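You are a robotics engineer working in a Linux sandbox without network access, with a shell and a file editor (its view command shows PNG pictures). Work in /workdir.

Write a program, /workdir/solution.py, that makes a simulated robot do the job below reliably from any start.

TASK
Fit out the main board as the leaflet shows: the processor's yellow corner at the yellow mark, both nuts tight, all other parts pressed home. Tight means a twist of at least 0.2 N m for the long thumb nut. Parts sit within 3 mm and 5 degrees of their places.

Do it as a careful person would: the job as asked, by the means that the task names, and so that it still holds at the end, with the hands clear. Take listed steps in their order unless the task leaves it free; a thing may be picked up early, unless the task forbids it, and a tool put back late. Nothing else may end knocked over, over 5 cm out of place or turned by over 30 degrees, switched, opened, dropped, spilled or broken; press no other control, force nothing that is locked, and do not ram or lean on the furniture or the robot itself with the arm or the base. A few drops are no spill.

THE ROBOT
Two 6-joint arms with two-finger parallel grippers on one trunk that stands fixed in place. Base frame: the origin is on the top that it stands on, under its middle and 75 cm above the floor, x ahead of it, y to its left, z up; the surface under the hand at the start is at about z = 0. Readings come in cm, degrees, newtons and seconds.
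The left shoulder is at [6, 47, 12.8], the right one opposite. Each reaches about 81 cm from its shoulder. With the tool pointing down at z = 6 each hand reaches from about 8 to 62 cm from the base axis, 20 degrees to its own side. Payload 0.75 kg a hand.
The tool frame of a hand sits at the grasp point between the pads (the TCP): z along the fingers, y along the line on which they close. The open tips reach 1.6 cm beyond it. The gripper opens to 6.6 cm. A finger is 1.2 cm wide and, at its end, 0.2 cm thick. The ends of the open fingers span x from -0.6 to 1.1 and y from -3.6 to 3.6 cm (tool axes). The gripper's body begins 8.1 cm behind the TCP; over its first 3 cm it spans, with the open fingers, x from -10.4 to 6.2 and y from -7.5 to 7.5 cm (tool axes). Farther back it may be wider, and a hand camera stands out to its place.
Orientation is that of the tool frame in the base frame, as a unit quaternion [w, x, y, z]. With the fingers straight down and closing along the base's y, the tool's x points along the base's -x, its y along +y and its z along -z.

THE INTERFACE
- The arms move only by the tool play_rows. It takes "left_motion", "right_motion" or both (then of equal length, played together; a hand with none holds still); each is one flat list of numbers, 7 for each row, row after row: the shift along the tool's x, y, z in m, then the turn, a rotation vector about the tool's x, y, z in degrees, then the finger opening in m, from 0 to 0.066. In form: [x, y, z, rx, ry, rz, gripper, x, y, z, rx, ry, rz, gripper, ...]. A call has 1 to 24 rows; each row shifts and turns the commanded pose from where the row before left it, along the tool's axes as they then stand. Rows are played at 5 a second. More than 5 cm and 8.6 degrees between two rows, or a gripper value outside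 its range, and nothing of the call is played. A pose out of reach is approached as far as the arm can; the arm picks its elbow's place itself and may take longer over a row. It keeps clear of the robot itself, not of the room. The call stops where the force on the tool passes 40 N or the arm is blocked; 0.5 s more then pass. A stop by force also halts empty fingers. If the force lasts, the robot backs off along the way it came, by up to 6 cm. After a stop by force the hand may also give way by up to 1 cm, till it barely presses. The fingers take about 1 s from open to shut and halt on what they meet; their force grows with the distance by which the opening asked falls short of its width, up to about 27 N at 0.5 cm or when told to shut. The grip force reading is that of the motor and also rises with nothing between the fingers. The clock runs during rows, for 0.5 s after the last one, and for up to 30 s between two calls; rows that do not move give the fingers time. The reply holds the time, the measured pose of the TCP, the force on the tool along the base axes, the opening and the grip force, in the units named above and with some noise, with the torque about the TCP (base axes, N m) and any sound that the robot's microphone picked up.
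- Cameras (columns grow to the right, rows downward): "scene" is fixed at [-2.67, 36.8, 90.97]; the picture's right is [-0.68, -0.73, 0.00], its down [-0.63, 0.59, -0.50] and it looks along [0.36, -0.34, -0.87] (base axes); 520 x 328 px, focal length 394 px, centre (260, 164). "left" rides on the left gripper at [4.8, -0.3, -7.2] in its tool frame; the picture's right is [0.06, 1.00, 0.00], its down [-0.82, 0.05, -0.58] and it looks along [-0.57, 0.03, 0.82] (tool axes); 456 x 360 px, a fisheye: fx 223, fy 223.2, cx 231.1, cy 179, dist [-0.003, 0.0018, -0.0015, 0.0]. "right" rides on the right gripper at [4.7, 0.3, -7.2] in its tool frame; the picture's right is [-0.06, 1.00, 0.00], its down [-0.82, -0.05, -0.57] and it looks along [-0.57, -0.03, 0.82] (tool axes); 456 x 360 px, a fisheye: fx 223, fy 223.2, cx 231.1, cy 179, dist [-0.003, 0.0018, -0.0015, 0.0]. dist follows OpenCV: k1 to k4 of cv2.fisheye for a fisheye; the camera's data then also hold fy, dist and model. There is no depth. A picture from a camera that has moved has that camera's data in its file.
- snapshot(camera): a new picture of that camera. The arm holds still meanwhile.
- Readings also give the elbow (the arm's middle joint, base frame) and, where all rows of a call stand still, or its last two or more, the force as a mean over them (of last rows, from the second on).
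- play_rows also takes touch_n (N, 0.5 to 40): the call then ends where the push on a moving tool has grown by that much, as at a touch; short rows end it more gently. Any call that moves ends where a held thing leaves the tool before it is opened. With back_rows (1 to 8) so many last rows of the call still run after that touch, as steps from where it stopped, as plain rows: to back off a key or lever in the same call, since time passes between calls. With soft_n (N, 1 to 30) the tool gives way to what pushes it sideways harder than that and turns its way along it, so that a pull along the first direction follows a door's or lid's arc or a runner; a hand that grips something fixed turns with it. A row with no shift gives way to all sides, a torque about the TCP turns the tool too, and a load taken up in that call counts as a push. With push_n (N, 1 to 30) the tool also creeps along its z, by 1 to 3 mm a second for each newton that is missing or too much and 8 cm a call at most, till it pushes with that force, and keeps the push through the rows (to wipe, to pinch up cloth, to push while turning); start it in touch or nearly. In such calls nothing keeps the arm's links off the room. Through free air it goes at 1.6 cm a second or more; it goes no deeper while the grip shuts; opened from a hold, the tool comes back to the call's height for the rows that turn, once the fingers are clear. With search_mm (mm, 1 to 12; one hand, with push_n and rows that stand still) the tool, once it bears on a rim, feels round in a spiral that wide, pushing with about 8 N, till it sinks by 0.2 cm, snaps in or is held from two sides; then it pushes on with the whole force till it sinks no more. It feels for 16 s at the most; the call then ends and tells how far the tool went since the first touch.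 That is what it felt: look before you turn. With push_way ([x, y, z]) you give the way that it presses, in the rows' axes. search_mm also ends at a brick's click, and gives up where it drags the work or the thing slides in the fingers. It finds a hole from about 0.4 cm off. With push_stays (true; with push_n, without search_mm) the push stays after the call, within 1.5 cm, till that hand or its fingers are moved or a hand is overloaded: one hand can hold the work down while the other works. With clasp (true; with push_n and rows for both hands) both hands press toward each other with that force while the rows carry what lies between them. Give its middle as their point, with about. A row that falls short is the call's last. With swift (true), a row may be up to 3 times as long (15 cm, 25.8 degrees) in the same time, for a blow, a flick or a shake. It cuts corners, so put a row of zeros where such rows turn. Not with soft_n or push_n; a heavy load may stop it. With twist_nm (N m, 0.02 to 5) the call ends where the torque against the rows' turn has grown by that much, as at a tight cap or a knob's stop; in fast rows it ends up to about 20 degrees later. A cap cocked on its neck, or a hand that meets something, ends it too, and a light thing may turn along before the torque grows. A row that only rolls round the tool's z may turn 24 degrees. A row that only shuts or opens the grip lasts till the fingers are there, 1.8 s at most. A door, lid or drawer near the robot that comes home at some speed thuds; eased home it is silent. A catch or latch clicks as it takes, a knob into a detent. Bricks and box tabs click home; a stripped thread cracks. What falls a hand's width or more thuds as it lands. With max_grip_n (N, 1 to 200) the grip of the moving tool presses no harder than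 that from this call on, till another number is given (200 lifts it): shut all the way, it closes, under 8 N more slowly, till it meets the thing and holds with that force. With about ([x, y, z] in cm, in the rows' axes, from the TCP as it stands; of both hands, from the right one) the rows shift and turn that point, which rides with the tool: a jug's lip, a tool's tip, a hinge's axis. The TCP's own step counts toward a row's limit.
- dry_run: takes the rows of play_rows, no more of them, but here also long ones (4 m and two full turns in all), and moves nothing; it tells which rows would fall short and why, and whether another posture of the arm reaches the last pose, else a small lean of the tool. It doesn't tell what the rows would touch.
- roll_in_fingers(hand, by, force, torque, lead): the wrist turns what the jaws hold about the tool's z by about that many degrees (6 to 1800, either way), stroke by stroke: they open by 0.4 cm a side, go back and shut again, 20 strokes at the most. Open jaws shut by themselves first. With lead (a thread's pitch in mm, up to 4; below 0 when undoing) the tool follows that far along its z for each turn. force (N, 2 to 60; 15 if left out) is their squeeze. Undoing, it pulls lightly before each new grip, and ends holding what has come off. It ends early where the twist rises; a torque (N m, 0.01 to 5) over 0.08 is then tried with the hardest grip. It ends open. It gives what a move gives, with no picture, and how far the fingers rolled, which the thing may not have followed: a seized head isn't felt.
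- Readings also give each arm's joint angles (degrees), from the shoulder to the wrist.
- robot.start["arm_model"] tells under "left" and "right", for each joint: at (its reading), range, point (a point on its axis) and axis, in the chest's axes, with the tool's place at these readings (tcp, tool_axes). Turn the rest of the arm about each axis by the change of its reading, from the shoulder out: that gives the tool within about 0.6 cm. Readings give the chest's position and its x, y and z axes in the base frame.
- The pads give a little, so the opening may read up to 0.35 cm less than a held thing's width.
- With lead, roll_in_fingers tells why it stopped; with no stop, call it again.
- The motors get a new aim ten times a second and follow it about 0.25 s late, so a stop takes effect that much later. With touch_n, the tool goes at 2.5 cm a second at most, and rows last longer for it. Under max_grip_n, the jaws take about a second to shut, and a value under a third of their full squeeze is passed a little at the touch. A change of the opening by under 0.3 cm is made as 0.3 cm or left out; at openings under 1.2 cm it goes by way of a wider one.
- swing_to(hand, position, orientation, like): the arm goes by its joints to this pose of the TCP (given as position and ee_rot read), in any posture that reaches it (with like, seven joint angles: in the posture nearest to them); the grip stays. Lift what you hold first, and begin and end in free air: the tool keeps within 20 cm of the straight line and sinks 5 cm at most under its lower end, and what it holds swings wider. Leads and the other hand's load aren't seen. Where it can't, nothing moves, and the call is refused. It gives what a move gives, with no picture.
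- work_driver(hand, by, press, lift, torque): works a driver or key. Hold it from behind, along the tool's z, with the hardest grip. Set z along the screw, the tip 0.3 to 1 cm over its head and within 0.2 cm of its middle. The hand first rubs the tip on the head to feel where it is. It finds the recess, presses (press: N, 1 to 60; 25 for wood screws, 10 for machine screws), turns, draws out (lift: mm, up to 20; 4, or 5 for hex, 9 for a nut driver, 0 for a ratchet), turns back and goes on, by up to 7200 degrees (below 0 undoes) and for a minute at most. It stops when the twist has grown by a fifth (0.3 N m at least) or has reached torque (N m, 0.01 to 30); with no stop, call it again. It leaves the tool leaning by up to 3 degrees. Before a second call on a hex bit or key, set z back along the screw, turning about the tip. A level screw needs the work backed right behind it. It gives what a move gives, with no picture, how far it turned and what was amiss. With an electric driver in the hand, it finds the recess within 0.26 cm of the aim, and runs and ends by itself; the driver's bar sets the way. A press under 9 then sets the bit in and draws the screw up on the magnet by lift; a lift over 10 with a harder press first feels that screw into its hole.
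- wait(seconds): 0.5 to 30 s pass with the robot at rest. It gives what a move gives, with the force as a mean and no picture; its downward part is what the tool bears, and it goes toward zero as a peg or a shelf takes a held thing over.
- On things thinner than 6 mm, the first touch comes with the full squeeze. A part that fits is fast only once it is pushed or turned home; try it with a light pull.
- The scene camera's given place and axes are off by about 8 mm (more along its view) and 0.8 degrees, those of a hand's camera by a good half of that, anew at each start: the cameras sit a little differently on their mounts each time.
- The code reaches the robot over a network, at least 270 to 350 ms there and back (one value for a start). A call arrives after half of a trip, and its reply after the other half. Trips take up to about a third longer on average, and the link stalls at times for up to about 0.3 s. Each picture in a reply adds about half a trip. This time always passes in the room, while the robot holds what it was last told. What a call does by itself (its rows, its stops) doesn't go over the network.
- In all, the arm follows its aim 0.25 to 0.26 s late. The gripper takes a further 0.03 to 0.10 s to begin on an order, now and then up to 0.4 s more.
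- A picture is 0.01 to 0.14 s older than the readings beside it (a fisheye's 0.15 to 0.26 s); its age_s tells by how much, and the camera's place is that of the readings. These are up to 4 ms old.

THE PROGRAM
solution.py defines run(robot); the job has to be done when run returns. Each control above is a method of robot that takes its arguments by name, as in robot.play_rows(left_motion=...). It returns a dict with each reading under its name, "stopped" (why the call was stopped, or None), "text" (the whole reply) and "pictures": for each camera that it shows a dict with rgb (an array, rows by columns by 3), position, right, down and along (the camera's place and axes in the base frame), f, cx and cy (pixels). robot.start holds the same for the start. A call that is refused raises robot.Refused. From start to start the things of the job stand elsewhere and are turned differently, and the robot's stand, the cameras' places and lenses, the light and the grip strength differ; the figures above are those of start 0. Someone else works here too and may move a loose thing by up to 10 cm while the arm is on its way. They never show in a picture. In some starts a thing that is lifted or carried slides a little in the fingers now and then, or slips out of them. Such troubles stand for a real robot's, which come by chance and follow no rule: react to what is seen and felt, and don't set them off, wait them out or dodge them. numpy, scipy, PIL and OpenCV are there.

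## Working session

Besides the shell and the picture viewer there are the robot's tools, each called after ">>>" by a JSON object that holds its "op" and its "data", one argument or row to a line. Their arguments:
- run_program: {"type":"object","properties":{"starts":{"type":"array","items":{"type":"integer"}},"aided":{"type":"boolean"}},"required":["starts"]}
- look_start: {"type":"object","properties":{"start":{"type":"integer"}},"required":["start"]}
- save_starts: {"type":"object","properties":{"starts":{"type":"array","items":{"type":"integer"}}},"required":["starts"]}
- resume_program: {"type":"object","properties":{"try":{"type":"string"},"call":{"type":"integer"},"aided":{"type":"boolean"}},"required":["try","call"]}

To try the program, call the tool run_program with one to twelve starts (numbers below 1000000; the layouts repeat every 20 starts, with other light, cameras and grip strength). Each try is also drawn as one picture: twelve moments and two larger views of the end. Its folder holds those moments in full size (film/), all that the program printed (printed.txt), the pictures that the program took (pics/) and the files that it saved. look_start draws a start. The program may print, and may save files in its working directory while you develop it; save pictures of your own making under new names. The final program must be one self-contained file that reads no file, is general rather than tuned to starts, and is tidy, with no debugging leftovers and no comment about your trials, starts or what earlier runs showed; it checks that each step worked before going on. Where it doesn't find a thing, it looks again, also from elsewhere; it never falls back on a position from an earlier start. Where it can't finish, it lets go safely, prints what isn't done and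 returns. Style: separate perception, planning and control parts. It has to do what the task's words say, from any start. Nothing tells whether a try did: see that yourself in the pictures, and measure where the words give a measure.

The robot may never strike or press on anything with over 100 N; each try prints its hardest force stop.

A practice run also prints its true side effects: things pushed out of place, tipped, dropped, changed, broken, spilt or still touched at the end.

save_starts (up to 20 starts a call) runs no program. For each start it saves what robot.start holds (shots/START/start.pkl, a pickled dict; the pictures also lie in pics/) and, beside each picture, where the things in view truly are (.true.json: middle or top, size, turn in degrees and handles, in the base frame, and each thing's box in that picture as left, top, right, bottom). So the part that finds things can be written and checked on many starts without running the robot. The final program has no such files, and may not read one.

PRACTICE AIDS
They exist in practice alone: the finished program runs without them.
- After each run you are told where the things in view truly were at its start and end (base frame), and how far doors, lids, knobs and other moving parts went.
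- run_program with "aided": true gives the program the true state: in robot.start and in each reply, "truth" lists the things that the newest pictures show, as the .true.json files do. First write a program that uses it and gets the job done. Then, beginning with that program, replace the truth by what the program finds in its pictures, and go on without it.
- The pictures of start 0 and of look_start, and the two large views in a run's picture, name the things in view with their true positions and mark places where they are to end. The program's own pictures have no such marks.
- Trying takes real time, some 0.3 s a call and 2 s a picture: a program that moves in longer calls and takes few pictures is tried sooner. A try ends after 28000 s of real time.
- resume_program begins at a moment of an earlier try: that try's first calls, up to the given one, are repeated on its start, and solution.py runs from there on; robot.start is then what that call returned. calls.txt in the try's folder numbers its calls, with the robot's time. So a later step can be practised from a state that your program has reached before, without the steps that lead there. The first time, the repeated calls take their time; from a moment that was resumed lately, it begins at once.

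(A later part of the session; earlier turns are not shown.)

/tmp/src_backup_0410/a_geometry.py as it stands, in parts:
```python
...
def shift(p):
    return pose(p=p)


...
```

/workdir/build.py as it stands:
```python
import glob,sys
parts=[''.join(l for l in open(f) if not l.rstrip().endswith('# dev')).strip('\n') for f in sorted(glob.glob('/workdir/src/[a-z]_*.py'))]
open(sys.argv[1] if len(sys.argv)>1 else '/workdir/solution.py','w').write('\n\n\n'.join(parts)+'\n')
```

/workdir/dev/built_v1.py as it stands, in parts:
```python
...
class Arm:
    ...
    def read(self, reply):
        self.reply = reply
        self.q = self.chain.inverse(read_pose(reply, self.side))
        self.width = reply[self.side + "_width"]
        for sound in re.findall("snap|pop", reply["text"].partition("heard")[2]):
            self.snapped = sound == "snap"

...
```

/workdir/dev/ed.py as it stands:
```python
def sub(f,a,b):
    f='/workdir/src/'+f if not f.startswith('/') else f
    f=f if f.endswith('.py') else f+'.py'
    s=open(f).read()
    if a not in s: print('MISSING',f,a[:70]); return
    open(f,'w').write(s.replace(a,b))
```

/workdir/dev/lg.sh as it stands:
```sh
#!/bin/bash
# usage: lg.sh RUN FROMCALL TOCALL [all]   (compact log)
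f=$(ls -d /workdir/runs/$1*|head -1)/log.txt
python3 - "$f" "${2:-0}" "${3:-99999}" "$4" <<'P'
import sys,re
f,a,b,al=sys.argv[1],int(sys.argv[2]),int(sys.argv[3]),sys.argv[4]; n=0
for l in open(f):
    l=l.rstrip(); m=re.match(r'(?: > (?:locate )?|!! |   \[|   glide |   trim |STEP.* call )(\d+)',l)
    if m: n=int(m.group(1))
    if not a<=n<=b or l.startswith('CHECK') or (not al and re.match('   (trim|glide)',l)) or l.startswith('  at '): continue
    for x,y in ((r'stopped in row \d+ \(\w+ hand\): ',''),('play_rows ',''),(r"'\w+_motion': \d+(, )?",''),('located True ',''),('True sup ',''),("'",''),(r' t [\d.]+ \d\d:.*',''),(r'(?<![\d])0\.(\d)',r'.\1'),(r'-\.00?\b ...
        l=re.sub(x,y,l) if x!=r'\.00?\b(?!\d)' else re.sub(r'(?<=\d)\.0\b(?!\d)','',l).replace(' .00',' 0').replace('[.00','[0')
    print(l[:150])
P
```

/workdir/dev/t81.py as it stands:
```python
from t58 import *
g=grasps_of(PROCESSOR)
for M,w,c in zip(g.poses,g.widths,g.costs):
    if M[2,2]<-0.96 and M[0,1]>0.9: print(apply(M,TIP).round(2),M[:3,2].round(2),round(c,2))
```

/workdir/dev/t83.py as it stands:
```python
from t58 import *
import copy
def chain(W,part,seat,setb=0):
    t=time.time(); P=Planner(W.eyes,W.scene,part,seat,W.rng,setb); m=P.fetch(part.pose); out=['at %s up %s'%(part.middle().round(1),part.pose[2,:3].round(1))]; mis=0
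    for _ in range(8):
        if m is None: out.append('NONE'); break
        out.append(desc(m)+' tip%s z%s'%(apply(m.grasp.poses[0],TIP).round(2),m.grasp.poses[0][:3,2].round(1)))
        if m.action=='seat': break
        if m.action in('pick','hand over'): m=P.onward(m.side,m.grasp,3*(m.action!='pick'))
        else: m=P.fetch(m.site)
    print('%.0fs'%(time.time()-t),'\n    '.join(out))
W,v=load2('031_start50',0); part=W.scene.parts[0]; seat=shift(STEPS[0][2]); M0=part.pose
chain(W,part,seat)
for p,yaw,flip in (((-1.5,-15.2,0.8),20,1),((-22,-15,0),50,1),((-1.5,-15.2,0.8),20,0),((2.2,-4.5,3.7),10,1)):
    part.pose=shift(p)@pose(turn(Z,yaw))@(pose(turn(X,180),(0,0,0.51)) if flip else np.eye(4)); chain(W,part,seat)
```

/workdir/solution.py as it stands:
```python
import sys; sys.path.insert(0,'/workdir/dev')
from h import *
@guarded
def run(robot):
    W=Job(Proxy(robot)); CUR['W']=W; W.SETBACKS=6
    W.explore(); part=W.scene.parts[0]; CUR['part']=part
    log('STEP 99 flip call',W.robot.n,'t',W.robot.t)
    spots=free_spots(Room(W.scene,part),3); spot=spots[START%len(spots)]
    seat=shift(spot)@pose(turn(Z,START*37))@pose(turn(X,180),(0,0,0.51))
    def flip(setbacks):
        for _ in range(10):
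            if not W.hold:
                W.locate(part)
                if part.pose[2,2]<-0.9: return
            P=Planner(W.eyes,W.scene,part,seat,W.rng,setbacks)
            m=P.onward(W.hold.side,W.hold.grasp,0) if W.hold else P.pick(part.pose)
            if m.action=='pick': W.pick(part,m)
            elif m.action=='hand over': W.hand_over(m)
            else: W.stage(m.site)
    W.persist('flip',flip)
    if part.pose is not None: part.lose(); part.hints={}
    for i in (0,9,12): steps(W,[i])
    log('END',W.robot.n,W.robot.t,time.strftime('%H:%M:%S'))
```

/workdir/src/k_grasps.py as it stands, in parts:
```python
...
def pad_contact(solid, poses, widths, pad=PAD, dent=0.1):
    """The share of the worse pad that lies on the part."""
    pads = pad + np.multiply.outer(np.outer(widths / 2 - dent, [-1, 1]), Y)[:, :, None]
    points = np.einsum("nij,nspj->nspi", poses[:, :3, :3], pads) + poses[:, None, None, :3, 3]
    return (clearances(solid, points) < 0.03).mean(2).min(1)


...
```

>>> {"op": "run_program", "data": {
  "starts": [210,216,65,50,218,63],
  "aided": true
}}

```text
start 210: the program ran to its end; ended at 455 s after 218 calls; force stops 0; side effects: none; picture: runs/038_start210/film.png
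truly, at the start (base frame, cm): processor middle [33.6, -16.5, 1.9], turned -90.0 degrees; heat sink middle [47.8, -22.0, 2.3], turned -90.0 degrees; processor fan middle [33.9, -27.2, 1.6], turned -123.0 degrees; long thumb nut middle [40.0, -14.5, 2.7], turned -90.0 degrees; blue memory module middle [28.0, -22.0, 2.6], turned -90.0 degrees; long thumb nut middle [38.8, -19.8, 1.8], turned 71.0 degrees; blue memory module middle [23.4, -22.0, 2.6], turned -90.0 degrees; green network card middle [53.0, 35.0, 1.3], turned 25.0 degrees; red sound card middle [34.4, 27.5, 1.6], turned 124.0 degrees; chipset cooler middle [54.3, 15.2, 1.2], turned 83.0 degrees; black beeper middle [44.4, 24.4, 1.5], turned -29.0 degrees; orange firmware module middle [43.9, 32.2, 1.7], turned 90.0 degrees; purple security module middle [53.4, 27.6, 0.8], turned 11.0 degrees; teal flash module middle [29.8, 19.4, 1.5], turned -132.0 degrees; yellow loopback plug middle [19.2, 13.3, 1.1], turned -40.0 degrees; yellow loopback plug middle [21.9, 16.8, 1.4], turned -136.0 degrees
truly, at the end (base frame, cm): processor middle [39.7, -1.5, 3.7], turned -90.0 degrees; heat sink middle [39.7, -1.5, 5.4], turned -90.0 degrees; processor fan middle [39.7, -1.5, 7.3], turned -180.0 degrees; long thumb nut middle [40.0, -14.5, 2.7], turned -90.0 degrees; blue memory module middle [28.0, -22.0, 2.6], turned -90.0 degrees; long thumb nut middle [38.8, -19.8, 1.8], turned 71.0 degrees; blue memory module middle [23.4, -22.0, 2.6], turned -90.0 degrees; green network card middle [53.0, 35.0, 1.3], turned 25.0 degrees; red sound card middle [34.4, 27.5, 1.6], turned 124.0 degrees; chipset cooler middle [54.3, 15.2, 1.2], turned 83.0 degrees; black beeper middle [44.4, 24.4, 1.5], turned -29.0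 degrees; teal flash module middle [29.8, 19.4, 1.5], turned -133.0 degrees; yellow loopback plug middle [19.2, 13.3, 1.1], turned -39.0 degrees; yellow loopback plug middle [21.9, 16.8, 1.4], turned -136.0 degrees; white loopback plug middle [16.2, 23.3, 0.6], turned 38.0 degrees; bare main board middle [37.5, 3.0, 3.2], turned -90.0 degrees

start 216: the program ran to its end; ended at 613 s after 275 calls; force stops 0; side effects: none; picture: runs/038_start216/film.png
truly, at the start (base frame, cm): processor middle [33.6, -16.5, 1.9], turned -90.0 degrees; heat sink middle [52.3, -30.5, 2.3], turned 20.0 degrees; processor fan middle [37.4, -25.7, 1.6], turned 89.0 degrees; long thumb nut middle [44.8, -15.2, 1.8], turned -127.0 degrees; blue memory module middle [28.0, -22.0, 2.6], turned -90.0 degrees; long thumb nut middle [40.3, -18.4, 1.8], turned 160.0 degrees; blue memory module middle [23.4, -22.0, 2.6], turned -90.0 degrees; green network card middle [47.6, 33.4, 2.7], turned 98.0 degrees; red sound card middle [51.4, 27.3, 1.7], turned 15.0 degrees; chipset cooler middle [55.0, 4.9, 1.1], turned -131.0 degrees; black beeper middle [53.5, 20.2, 0.7], turned 96.0 degrees; orange firmware module middle [41.5, 27.5, 1.5], turned -113.0 degrees; purple security module middle [34.0, 38.0, 1.5], turned 110.0 degrees; teal flash module middle [53.6, -3.7, 1.2], turned -22.0 degrees; yellow loopback plug middle [20.1, 23.2, 1.4], turned 74.0 degrees; yellow loopback plug middle [20.9, 9.4, 1.4], turned -117.0 degrees
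truly, at the end (base frame, cm): processor middle [37.5, 28.5, 1.1], turned -90.0 degrees; heat sink middle [39.6, -1.6, 5.4], turned 90.0 degrees; processor fan middle [39.6, -1.6, 7.3], turned 0.0 degrees; long thumb nut middle [44.8, -15.2, 1.8], turned -127.0 degrees; blue memory module middle [28.0, -22.0, 2.6], turned -90.0 degrees; long thumb nut middle [40.3, -18.4, 1.8], turned 160.0 degrees; blue memory module middle [23.4, -22.0, 2.6], turned -90.0 degrees; green network card middle [47.6, 33.4, 2.7], turned 98.0 degrees; red sound card middle [51.4, 27.3, 1.7], turned 15.0 degrees; chipset cooler middle [55.0, 4.9, 1.1], turned -131.0 degrees; black beeper middle [53.5, 20.2, 0.7], turned 96.0 degrees; orange firmware module middle [41.5, 27.5, 1.5], turned -113.0 degrees; purple security module middle [34.0, 38.0, 1.5], turned 110.0 degrees; teal flash module middle [53.6, -3.7, 1.2], turned -22.0 degrees; yellow loopback plug middle [20.1, 23.2, 1.4], turned 74.0 degrees; yellow loopback plug middle [20.9, 9.4, 1.4], turned -117.0 degrees

start 65: the program ran to its end; ended at 453 s after 202 calls; force stops 0; side effects: none; picture: runs/038_start65/film.png
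truly, at the start (base frame, cm): processor middle [33.6, -21.5, 1.9], turned -90.0 degrees; heat sink middle [53.3, -35.3, 2.2], turned 11.0 degrees; processor fan middle [41.4, -34.8, 1.6], turned -132.0 degrees; long thumb nut middle [44.4, -18.6, 1.8], turned -85.0 degrees; blue memory module middle [28.0, -27.0, 2.6], turned -90.0 degrees; long thumb nut middle [40.0, -24.7, 2.7], turned -90.0 degrees; blue memory module middle [23.4, -27.0, 2.6], turned -90.0 degrees; green network card middle [46.4, 31.0, 2.5], turned 87.0 degrees; red sound card middle [44.5, 25.5, 3.7], turned -90.0 degrees; chipset cooler middle [43.2, 21.3, 1.9], turned 176.0 degrees; black beeper middle [55.1, 18.8, 0.7], turned -15.0 degrees; orange firmware module middle [50.8, 23.4, 1.5], turned 81.0 degrees; purple security module middle [35.1, 26.7, 1.5], turned 45.0 degrees; teal flash module middle [47.3, 21.4, 1.5], turned -78.0 degrees; yellow loopback plug middle [18.3, 23.9, 0.6], turned 162.0 degrees; yellow loopback plug middle [22.8, 7.7, 1.4], turned -92.0 degrees
truly, at the end (base frame, cm): processor middle [39.7, -6.5, 3.7], turned -90.0 degrees; heat sink middle [39.6, -6.6, 5.4], turned -90.0 degrees; processor fan middle [39.6, -6.6, 7.3], turned 90.0 degrees; long thumb nut middle [44.4, -18.6, 1.8], turned -85.0 degrees; blue memory module middle [28.0, -27.0, 2.6], turned -90.0 degrees; long thumb nut middle [40.0, -24.7, 2.7], turned -90.0 degrees; blue memory module middle [23.4, -27.0, 2.6], turned -90.0 degrees; green network card middle [46.4, 31.0, 2.5], turned 86.0 degrees; red sound card middle [44.5, 25.5, 3.7], turned -90.0 degrees; chipset cooler middle [43.2, 21.3, 1.9], turned 176.0 degrees; black beeper middle [55.1, 18.8, 0.7], turned -15.0 degrees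; orange firmware module middle [50.8, 23.4, 1.5], turned 81.0 degrees; purple security module middle [35.1, 26.7, 1.5], turned 46.0 degrees; yellow loopback plug middle [18.3, 23.9, 0.6], turned 162.0 degrees; yellow loopback plug middle [22.8, 7.7, 1.4], turned -92.0 degrees; white loopback plug middle [24.6, 23.2, 1.4], turned -16.0 degrees

start 50: the program ran to its end; ended at 520 s after 231 calls; force stops 0; side effects: none; picture: runs/038_start50/film.png
truly, at the start (base frame, cm): processor middle [33.6, -16.5, 1.9], turned -90.0 degrees; heat sink middle [47.8, -22.0, 2.3], turned -90.0 degrees; processor fan middle [33.9, -27.2, 1.6], turned -123.0 degrees; long thumb nut middle [40.0, -14.5, 2.7], turned -90.0 degrees; blue memory module middle [28.0, -22.0, 2.6], turned -90.0 degrees; long thumb nut middle [38.8, -19.8, 1.8], turned 71.0 degrees; blue memory module middle [23.4, -22.0, 2.6], turned -90.0 degrees; green network card middle [53.0, 35.0, 1.3], turned 25.0 degrees; red sound card middle [34.4, 27.5, 1.6], turned 124.0 degrees; chipset cooler middle [54.3, 15.2, 1.2], turned 83.0 degrees; black beeper middle [44.4, 24.4, 1.5], turned -29.0 degrees; orange firmware module middle [43.9, 32.2, 1.7], turned 90.0 degrees; purple security module middle [53.4, 27.6, 0.8], turned 11.0 degrees; teal flash module middle [29.8, 19.4, 1.5], turned -132.0 degrees; yellow loopback plug middle [19.2, 13.3, 1.1], turned -40.0 degrees; yellow loopback plug middle [21.9, 16.8, 1.4], turned -136.0 degrees
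truly, at the end (base frame, cm): processor middle [39.7, -1.5, 3.7], turned -90.0 degrees; heat sink middle [39.6, -1.6, 5.4], turned -90.0 degrees; processor fan middle [39.6, -1.6, 7.3], turned 180.0 degrees; long thumb nut middle [40.1, -14.5, 2.7], turned -90.0 degrees; blue memory module middle [28.0, -22.0, 2.6], turned -90.0 degrees; long thumb nut middle [38.8, -19.8, 1.8], turned 71.0 degrees; blue memory module middle [23.4, -22.0, 2.6], turned -90.0 degrees; green network card middle [53.0, 35.0, 1.3], turned 25.0 degrees; red sound card middle [34.4, 27.5, 1.6], turned 124.0 degrees; chipset cooler middle [54.3, 15.2, 1.2], turned 83.0 degrees; orange firmware module middle [43.9, 32.2, 1.7], turned 90.0 degrees; purple security module middle [53.4, 27.6, 0.8], turned 10.0 degrees; teal flash module middle [29.8, 19.4, 1.5], turned -133.0 degrees; yellow loopback plug middle [19.2, 13.3, 1.1], turned -39.0 degrees; yellow loopback plug middle [21.9, 16.8, 1.4], turned -136.0 degrees; white loopback plug middle [16.2, 23.3, 0.6], turned 38.0 degrees

start 218: the program ran to its end; ended at 450 s after 201 calls; force stops 0; side effects: none; picture: runs/038_start218/film.png
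truly, at the start (base frame, cm): processor middle [33.6, -6.5, 1.9], turned -90.0 degrees; heat sink middle [50.2, -13.5, 2.3], turned -81.0 degrees; processor fan middle [34.4, -19.6, 1.6], turned -145.0 degrees; long thumb nut middle [40.0, -4.5, 2.7], turned -90.0 degrees; blue memory module middle [28.0, -12.0, 2.6], turned -90.0 degrees; long thumb nut middle [40.0, -9.7, 2.7], turned -90.0 degrees; blue memory module middle [23.4, -12.0, 2.6], turned -90.0 degrees; green network card middle [44.5, 46.0, 3.7], turned -90.0 degrees; red sound card middle [54.2, 44.4, 1.3], turned 0.0 degrees; chipset cooler middle [46.0, 29.7, 1.9], turned 86.0 degrees; black beeper middle [50.1, 32.2, 1.5], turned -117.0 degrees; orange firmware module middle [31.0, 42.7, 1.5], turned -25.0 degrees; purple security module middle [35.7, 47.1, 1.5], turned -66.0 degrees; teal flash module middle [52.8, 3.8, 1.2], turned -18.0 degrees; yellow loopback plug middle [25.0, 30.3, 1.4], turned 2.0 degrees; yellow loopback plug middle [13.6, 6.9, 0.6], turned -12.0 degrees
truly, at the end (base frame, cm): processor middle [39.7, 8.5, 3.7], turned -90.0 degrees; heat sink middle [39.7, 8.4, 5.4], turned -90.0 degrees; processor fan middle [39.7, 8.4, 7.3], turned 90.0 degrees; long thumb nut middle [40.0, -4.5, 2.7], turned -90.0 degrees; blue memory module middle [28.0, -12.0, 2.6], turned -90.0 degrees; long thumb nut middle [40.0, -9.7, 2.7], turned -90.0 degrees; blue memory module middle [23.4, -12.0, 2.6], turned -90.0 degrees; green network card middle [44.5, 46.0, 3.7], turned -90.0 degrees; red sound card middle [54.2, 44.3, 1.3], turned 0.0 degrees; chipset cooler middle [46.0, 29.7, 1.9], turned 86.0 degrees; black beeper middle [50.1, 32.2, 1.5], turned -117.0 degrees; orange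 firmware module middle [31.0, 42.6, 1.5], turned -25.0 degrees; purple security module middle [35.7, 47.1, 1.5], turned -66.0 degrees; teal flash module middle [52.9, 3.7, 1.2], turned -24.0 degrees; yellow loopback plug middle [25.0, 30.3, 1.4], turned 2.0 degrees; yellow loopback plug middle [13.6, 6.9, 0.6], turned -12.0 degrees

start 63: the program ran to its end; ended at 524 s after 230 calls; force stops 0; side effects: none; picture: runs/038_start63/film.png
truly, at the start (base frame, cm): processor middle [33.6, -16.5, 1.9], turned -90.0 degrees; heat sink middle [53.7, -27.0, 2.1], turned 129.0 degrees; processor fan middle [39.0, -32.8, 1.6], turned -95.0 degrees; long thumb nut middle [44.7, -13.5, 1.8], turned -91.0 degrees; blue memory module middle [28.0, -22.0, 2.6], turned -90.0 degrees; long thumb nut middle [43.8, -18.3, 1.8], turned 98.0 degrees; blue memory module middle [23.4, -22.0, 2.6], turned -90.0 degrees; green network card middle [44.5, 36.0, 3.7], turned -90.0 degrees; red sound card middle [53.7, 33.8, 1.2], turned 0.0 degrees; chipset cooler middle [55.1, 18.6, 1.2], turned -173.0 degrees; black beeper middle [50.5, 1.0, 1.5], turned -80.0 degrees; orange firmware module middle [47.4, 26.5, 1.5], turned -164.0 degrees; purple security module middle [36.8, 30.8, 1.5], turned -166.0 degrees; teal flash module middle [54.3, 1.7, 0.7], turned -57.0 degrees; yellow loopback plug middle [20.7, 30.9, 1.4], turned 29.0 degrees; yellow loopback plug middle [21.9, 1.2, 1.4], turned 48.0 degrees
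truly, at the end (base frame, cm): processor middle [39.7, -1.5, 3.7], turned -90.0 degrees; heat sink middle [39.7, -1.5, 5.4], turned -90.0 degrees; processor fan middle [39.7, -1.5, 7.3], turned -180.0 degrees; long thumb nut middle [44.7, -13.5, 1.8], turned -91.0 degrees; blue memory module middle [28.0, -22.0, 2.6], turned -90.0 degrees; long thumb nut middle [43.8, -18.3, 1.8], turned 98.0 degrees; blue memory module middle [23.4, -22.0, 2.6], turned -90.0 degrees; green network card middle [44.5, 36.0, 3.7], turned -90.0 degrees; red sound card middle [53.7, 33.8, 1.2], turned 0.0 degrees; chipset cooler middle [55.1, 18.6, 1.2], turned -173.0 degrees; black beeper middle [50.5, 0.9, 1.5], turned -80.0 degrees; orange firmware module middle [47.4, 26.5, 1.5], turned -164.0 degrees; purple security module middle [36.8, 30.8, 1.5], turned -166.0 degrees; teal flash module middle [54.3, 1.7, 0.7], turned -57.0 degrees; yellow loopback plug middle [20.7, 30.9, 1.4], turned 29.0 degrees; yellow loopback plug middle [21.9, 1.2, 1.4], turned 48.0 degrees
```

```bash
cd /workdir/dev; for s in 210 216 65 50 218 63; do echo "== $s"; grep -E "^!!|^STEP|FAILED|Error" ../runs/038_start$s/log.txt | cut -c1-70 | tr '\n' ';'; echo; done; bash lg.sh 038_start216 85 230 | grep -v "BOARD\|fingers \." | cut -c1-125 | head -70
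```

```text
== 210
STEP 99 flip call 42 t 76.5;STEP 0 processor call 87 t 191.9 04:32:19 rss 220 cpu 69 rows 168 snap;!! 156 processor: the arm was stopped on its way;STEP 9 heat sink call 176 t 369.8 04:36:16 rss 221 cpu 102 rows 331 sn;STEP 12 fan call 198 t 412.7 04:37:04 rss 223 cpu 107 rows 368 snap 97;
== 216
STEP 99 flip call 42 t 79.0;STEP 0 processor call 88 t 207.1 04:32:27 rss 220 cpu 71 rows 178 snap;!! 147 processor: the fingers did not meet the part as they should;!! 161 processor: the fingers did not meet the part as they should;!! 175 processor: the fingers did not meet the part as they should;!! 189 processor: the fingers did not meet the part as they should;!! 203 processor: the fingers did not meet the part as they should;!! 217 processor: the fingers did not meet the part as they should;FAILED processor;STEP 9 heat sink call 217 t 483.1 04:37:44 rss 220 cpu 107 rows 407 sn;!! 225 heat sink: there is no way to its seat;STEP 12 fan call 252 t 561.2 04:39:08 rss 222 cpu 117 rows 472 snap 11;
== 65
STEP 99 flip call 42 t 81.0;STEP 0 processor call 87 t 201.8 04:32:37 rss 216 cpu 73 rows 170 snap;STEP 9 heat sink call 157 t 347.3 04:36:26 rss 216 cpu 96 rows 337 sna;STEP 12 fan call 184 t 407.7 04:37:25 rss 216 cpu 101 rows 382 snap 93;
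== 50
STEP 99 flip call 42 t 73.3;STEP 0 processor call 89 t 195.2 04:31:59 rss 223 cpu 61 rows 170 snap;!! 107 processor: the arm was stopped on its way;!! 119 processor: the part is not where it should be;STEP 9 heat sink call 185 t 420.4 04:36:41 rss 225 cpu 118 rows 350 sn;STEP 12 fan call 207 t 469.3 04:37:37 rss 225 cpu 124 rows 394 snap 99;
== 218
STEP 99 flip call 42 t 80.9;STEP 0 processor call 89 t 210.0 04:32:29 rss 216 cpu 67 rows 191 snap;STEP 9 heat sink call 160 t 352.8 04:35:49 rss 216 cpu 91 rows 329 sna;STEP 12 fan call 180 t 400.2 04:36:41 rss 216 cpu 97 rows 368 snap 93;
== 63
STEP 99 flip call 42 t 77.7;STEP 0 processor call 88 t 206.1 04:32:35 rss 220 cpu 62 rows 178 snap;STEP 9 heat sink call 186 t 421.9 04:36:52 rss 248 cpu 105 rows 347 sn;STEP 12 fan call 211 t 479.4 04:37:53 rss 248 cpu 110 rows 396 snap 99;
 confirm ok [.10 -.11 .09 | .1 .2 -.6] T[.03 -.05 -.08] yaw -45/-135 tilt 180/180
STEP 0 processor call 88
 > locate 88 [ .133 28.95 1.022]
 find 2 views (array([ .15, 28.95, 1.04]), array([ 0., 0., -1.]), np.False_, T[.05 -.05 -.06] yaw -45/135 tilt 180/180)
 find 4 views (array([ .15, 28.96, 1.04]), array([-0., -0., -1.]), np.False_, T[.05 -.04 -.06] yaw -45/-135 tilt 180/180)
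 > 96 pick l w3.8 t15 c16.7
 > 96 shove l w.0 t0 c16.8 @.8,25.5 up[0, 0, -1]
 confirm ok [-.01 .01 0 | -.2 -.2 .1] T[.04 -.03 -.06] yaw -45/-135 tilt 180/180
 closed [-.09 .10 -.11 | .1 .5 -.1] then [0 .04 -.09 | .2 .1 -.1]
 held1 True m 1.75 [-.04 .05 -.05 | -.4 -.5 -.1] w 3.67 T[-.05 -.05 -.12] yaw -45/-135 tilt 180/179
 > 104 stage l w3.8 t16 c15.1 @-21,0 up[.0, .0, -1]
 held1 True m 1.35 1.34 noloc [0 -.01 -.02 | .1 .2 0] w 3.67 T[.03 .05 -.09] yaw 0/-90 tilt 179/180
 confirm ok [-.14 -.02 -.03 | -.2 -.3 .1] T[-.09 .04 -.13] yaw 0/-90 tilt 180/180
 > 112 pick r w3.8 t15 c11.7
 > 112 shove l w.0 t20 c17.3 @-19.6,1.3 up[.0, 0, -1]
 confirm ok noloc [.28 .05 -.01 | 0 0 .3] T[.19 .10 -.14] yaw 0/-90 tilt 180/180
 closed [-.02 .06 .01 | .1 -.1 -.1] then [-.01 -.01 -.03 | -.1 .0 -.1]
 held1 True m 1.36 1.46 noloc [.05 -.01 -.13 | .2 .2 .2] w 3.67 T[.17 .12 .15] yaw 0/-90 tilt 180/180
 > 121 hand l w.5 t53 c9.3
 held1 True m 1.74 [0 .02 .05 | -.4 .3 0] w 3.67 T[.05 .05 .13] yaw -92/178 tilt 142/142
 closed [.02 -.03 .09 | -.2 0 .2] then [.09 -.02 .01 | 0 -.4 .1]
 held2 True m 1.36 1.41 [.01 -.02 .18 | -.1 .9 .0] w .40 T[-.04 -.01 .02] yaw -92/178 tilt 142/142
 > 134 hand r w3.8 t45 c5.8
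 held1 True m 1.00 1.18 [-.09 .07 -.03 | .2 3.5 .0] w .40 T[.04 .01 .17] yaw -90/2 tilt 45/45
!! 147 processor: the fingers did not meet as they should
 held1 True m 1.12 1.13 [0 .01 -.02 | .1 .3 -.1] w .40 T[.04 .02 .16] yaw -90/2 tilt 45/45
 > 149 hand r w3.8 t45 c6.2
 held1 True m 1.10 1.07 [.02 0 .01 | -.1 .5 -.2] w .40 T[.01 .06 .21] yaw -90/3 tilt 45/45
!! 161 processor: the fingers did not meet as they should
 held1 True m 1.11 1.09 [-.01 .01 -.01 | .0 0 .0] w .40 T[.05 .03 .14] yaw -90/3 tilt 45/45
 > 163 hand r w3.8 t45 c6.4
 held1 True m 1.11 1.10 [0 0 0 | .0 -.1 0] w .40 T[.05 -.01 .22] yaw -90/3 tilt 45/45
!! 175 processor: the fingers did not meet as they should
 held1 True m 1.11 1.11 [.01 0 0 | .1 .1 .0] w .40 T[.02 .05 .18] yaw -90/3 tilt 45/45
 > 177 hand r w3.8 t45 c6.9
 held1 True m 1.07 1.03 [0 0 0 | -.1 0 -.1] w .40 T[.06 .04 .16] yaw -89/3 tilt 45/45
!! 189 processor: the fingers did not meet as they should
 held1 True m 1.11 1.13 [.01 .01 0 | .1 .1 .2] w .40 T[.06 .03 .18] yaw -89/3 tilt 45/45
 > 191 hand r w3.8 t45 c7.1
 held1 True m 1.05 1.06 [.01 -.01 .01 | -.1 .2 -.2] w .40 T[.08 -.01 .21] yaw -90/2 tilt 45/45
!! 203 processor: the fingers did not meet as they should
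 held1 True m 1.08 1.09 [-.01 0 -.01 | .1 -.3 .0] w .40 T[.07 .01 .19] yaw -90/2 tilt 44/45
 > 205 hand r w3.8 t45lo c6.9
 held1 True m 1.08 1.05 [-.01 0 0 | -.1 -.1 -.1] w .40 T[.03 -.03 .17] yaw -89/3 tilt 45/45
!! 217 processor: the fingers did not meet as they should
FAILED processor
STEP 9 heat sink call 217
 > 217 NO MOVE
!! 225 heat sink: there is no way to its seat
 > locate 225 [ 14.848 -33.523 2.317]
 find 2 views (array([ 14.49, -33.66, 2.44]), array([-.05, -.13, .99]), np.True_, T[-.31 -.16 .14] yaw 20/-70 tilt 8/8)
 > 230 pick r w6 t8 c.4
 confirm ok noloc [.01 .01 0 | 0 .2 .1] T[-.30 -.15 .14] yaw 20/110 tilt 8/8
```

```bash
cd /workdir/dev; cat > e92.py <<'EOF'
from ed import sub
sub('k_grasps','''        firm = pad_contact(kind.solid, poses @ shift(-0.2 * Z), widths)
''','''        firm = np.mean([pad_contact(kind.solid, poses @ shift(-short * Z), widths) for short in (0.2, 0.45)], axis=0)
''')
EOF
python3 e92.py; python3 t81.py | head -4; python3 t83.py | cut -c1-100 | head -16; bash lg.sh 038_start210 140 176 | grep -v "BOARD\|fingers \." | cut -c1-125 | head -30; echo; bash lg.sh 038_start50 97 135 | grep -v "BOARD\|fingers \." | cut -c1-125 | head -30; echo;  bash lg.sh 038_start63 135 186 | grep -v "BOARD\|fingers \." | cut -c1-125 | head -30
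```

```text
[0.   0.   0.08] [ 0.  0. -1.] 2.5
[ 0.    0.   -0.17] [ 0.  0. -1.] 1.67
[ 0.    0.   -0.47] [ 0.  0. -1.] 1.0
[ 0.    0.   -0.82] [ 0.  0. -1.] 0.83
1s at [ -3.9 -19.5   1.9] up [-0. -0.  1.]
    pick r w3.8 t2 c2.8 tip[ 0.    0.   -0.17] z[ 0.  0. -1.]
    seat r w3.8 t0 c1.1 tip[ 0.    0.   -0.17] z[ 0.  0. -1.]
2s at [ -1.5 -15.2   1.1] up [ 0.  0. -1.]
    pick r w3.8 t0 c14.6 tip[0.   0.   0.33] z[0. 0. 1.]
    hand  l w0.5 t45 c12.9 tip[0.   0.   0.25] z[-0. -1.  0.]
    hand  r w3.8 t45 c9.2 tip[ 0.    0.   -0.47] z[ 0.  0. -1.]
    stage r w3.8 t0 c4.8 @-3.9,-19.5 up[0.0, 0.0, 1.0] tip[ 0.    0.   -0.47] z[ 0.  0. -1.]
    pick r w3.8 t0 c2.8 tip[ 0.    0.   -0.17] z[ 0.  0. -1.]
    seat r w3.8 t0 c1.1 tip[ 0.    0.   -0.17] z[ 0.  0. -1.]
2s at [-22.  -15.    0.3] up [ 0.  0. -1.]
    pick r w3.8 t15 c15.2 tip[ 0.   -0.06  0.32] z[ 0.  -0.3  1. ]
    hand  l w0.5 t53 c12.8 tip[0.   0.   0.25] z[0. 1. 0.]
    hand  r w3.8 t45 c9.2 tip[ 0.    0.   -0.47] z[ 0.  0. -1.]
    stage r w3.8 t0 c4.8 @-3.9,-19.5 up[0.0, 0.0, 1.0] tip[ 0.    0.   -0.47] z[ 0.  0. -1.]
    pick r w3.8 t0 c2.8 tip[ 0.    0.   -0.17] z[ 0.  0. -1.]
 confirm ok [-.04 -.03 .08 | 1 -.1 -.1] T[-.02 -.17 .06] yaw -90/0 tilt 0/1
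 > 146 pick r w3.8 t1 c2.4
 confirm ok noloc [-.01 0 .02 | -1.2 .7 .0] T[-.02 -.16 .08] yaw -90/0 tilt 0/0
 closed [-.06 .09 .07 | .2 .1 .1] then [-.05 -.06 -.13 | 0 0 0]
 held1 True m 1.25 1.28 noloc [.01 .03 -.02 | .2 -1.7 -.3] w 3.69 T[-.09 -.20 .04] yaw -89/1 tilt 0/2
 > 154 seat r w3.8 t2 c.9
 [155] the held thing left the tool; SYNC
!! 156 processor: the arm was stopped on its way
 > locate 156 [ 2.16 -4.564 3. ]
 find 2 views (array([ 1.83, -4.54, 3.82]), array([-.04, -0. , 1. ]), np.True_, T[.03 .06 .02] yaw -87/4 tilt 5/2)
 > 160 pick r w3.8 t2 c3.9
 confirm ok [.01 0 .01 | -1 .2 .0] T[.05 .07 .03] yaw -87/4 tilt 5/3
 closed [-.05 -.03 -.17 | -.2 .0 -.2] then [.03 -.02 -.14 | .1 -.1 0]
 held1 True m 1.07 1.11 [-.08 .01 -.07 | .3 -1.3 -.7] w 3.69 T[.06 -.04 -.11] yaw -86/5 tilt 4/4
 > 168 seat r w3.8 t1 c1.1
 held1 True m 1.18 1.20 [.01 .01 0 | .2 .1 -.2] w 3.69 T[.07 -.02 -.02] yaw -90/1 tilt 3/0
 confirm ok [.02 .05 -.20 | -.5 .5 .0] T[.06 .06 -.04] yaw -90/0 tilt 0/1
STEP 9 heat sink call 176
 > 176 pick r w6 t15 c.4
 confirm ok [.01 0 .01 | -.2 .3 .0] T[-.08 -.01 .02] yaw -90/-0 tilt 0/0

 > 97 pick r w3.8 t0 c10.7
 > 97 shove r w.0 t0 c16.8 @5,-32.7 up[.0, 0, -1]
 confirm ok [-.01 0 -.01 | .2 -.2 .1] T[-.11 -.27 -.02] yaw 135/-46 tilt 180/179
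 closed [-.05 .02 .06 | .1 -.1 -.4] then [-.01 -.02 -.09 | .0 -.1 0]
 held1 True m 1.61 noloc [-.05 -.03 -.07 | .1 .5 .2] w 3.68 T[-.22 -.30 -.04] yaw 134/-46 tilt 180/179
 > 105 hand l w.5 t45 c9.4
 [106] the held thing left the tool; SYNC
!! 107 processor: the arm was stopped on its way
 > locate 107 [ -3.321 -11.73 3. ]
 find 2 views (array([ -2.98, -13.63, 2.14]), array([ .73, 0. , -.69]), np.False_, T[.02 -.03 .04] yaw 80/80 tilt 133/133)
 find 4 views (array([ -2.94, -13.62, 2.15]), array([-0. , -.73, -.69]), np.False_, T[.06 -.02 .05] yaw 80/-9 tilt 133/133)
 > 116 pick l w3.8 t28lo c10.5
 > 116 shove r w.0 t20 c18 @-3.3,-15.8 up[0, -.7, -.7]
 confirm False False [0 0 0 | .0 .0 .0] T[.06 -.02 .05] yaw 80/-9 tilt 133/133
!! 119 processor: is not where it should be
 > locate 119 [ -2.942 -13.617 2.15 ]
 find 2 views (array([ -2.93, -13.64, 2.17]), array([ .73, 0. , -.69]), np.False_, T[.07 -.04 .07] yaw 80/81 tilt 133/133)
 find 4 views (array([ -2.96, -13.63, 2.17]), array([-0. , -.72, -.69]), np.False_, T[.04 -.03 .07] yaw 80/-10 tilt 133/134)
 > 128 pick l w3.8 t29lo c11
 > 128 shove r w.0 t20 c18.8 @-3.3,-15.8 up[0, -.7, -.7]
 confirm ok [-.01 .01 0 | -.1 -.1 .1] T[.03 -.02 .07] yaw 80/-9 tilt 133/134
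 closed [-.06 .07 -.06 | .1 .4 .4] then [.01 -.01 -.02 | 0 -.2 .0]

 closed [.06 -.06 .27 | -.5 -.5 .3] then [.11 .02 -.13 | 0 .1 .2]
 held2 True m 1.35 1.44 [-.06 -.01 .02 | -.3 .5 .4] w .40 T[.17 .12 -.01] yaw 90/0 tilt 143/143
 > 142 hand r w3.8 t45 c5.7
 held1 True m 1.20 1.24 [.01 .03 0 | .3 .3 .1] w .40 T[.05 .07 .10] yaw 91/-179 tilt 46/46
 closed [.06 -.04 .04 | .1 -.3 .3] then [-.04 .03 -.02 | 0 0 .1]
 held2 True m 1.41 1.41 [-.14 0 .03 | .3 .8 .4] w 3.67 T[.05 .06 .03] yaw 91/-180 tilt 45/46
 > 157 stage r w3.8 t1 c4.3 @-3.9,-19.4 up[.0, .0, 1]
 held1 True m 1.11 1.13 [.01 .01 -.02 | 0 -1.9 .0] w 3.67 T[.04 .06 -.13] yaw -90/-0 tilt 0/2
 confirm ok [0 -.04 0 | 1.1 .1 -.1] T[.03 .03 -.05] yaw -90/-0 tilt 0/1
 > 167 pick r w3.8 t1 c2.2
 confirm ok [0 -.01 .02 | -1.1 .3 0] T[.03 .02 -.03] yaw -90/-0 tilt 0/1
 closed [0 .02 -.01 | -.2 0 -.2] then [0 -.11 -.08 | .0 .0 0]
 held1 True m 1.37 1.38 [0 .05 -.02 | .1 -1.4 -.1] w 3.67 T[-.04 .01 -.11] yaw -90/-0 tilt 0/2
 > 176 seat r w3.8 t1 c1.1
 held1 True m 1.34 1.36 [.01 .01 -.01 | .1 -.5 0] w 3.67 T[.04 -.04 .01] yaw -90/0 tilt 1/1
 confirm ok [-.08 .15 -.23 | -.2 .3 .7] T[.03 .04 -.05] yaw -90/0 tilt 0/1
STEP 9 heat sink call 186
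 > 186 pick r w6 t11 c.4
 confirm ok noloc [0 .03 -.02 | .1 .0 0] T[0 .06 .02] yaw 129/-140 tilt 8/7
```

```bash
cd /workdir; python3 build.py; python3 -c "
import ast,sys
s=open('solution.py').read(); ast.parse(s); print(len(s.splitlines()), max(map(len,s.splitlines())))
exec(compile(s,'solution.py','exec'),{'__name__':'x'})"; grep -n "# dev\|pickle\|open(" solution.py | head; diff dev/built_v1.py solution.py | grep -c '^>' ; cp solution.py dev/built_v2.py
```

```text
2932 150
40
```

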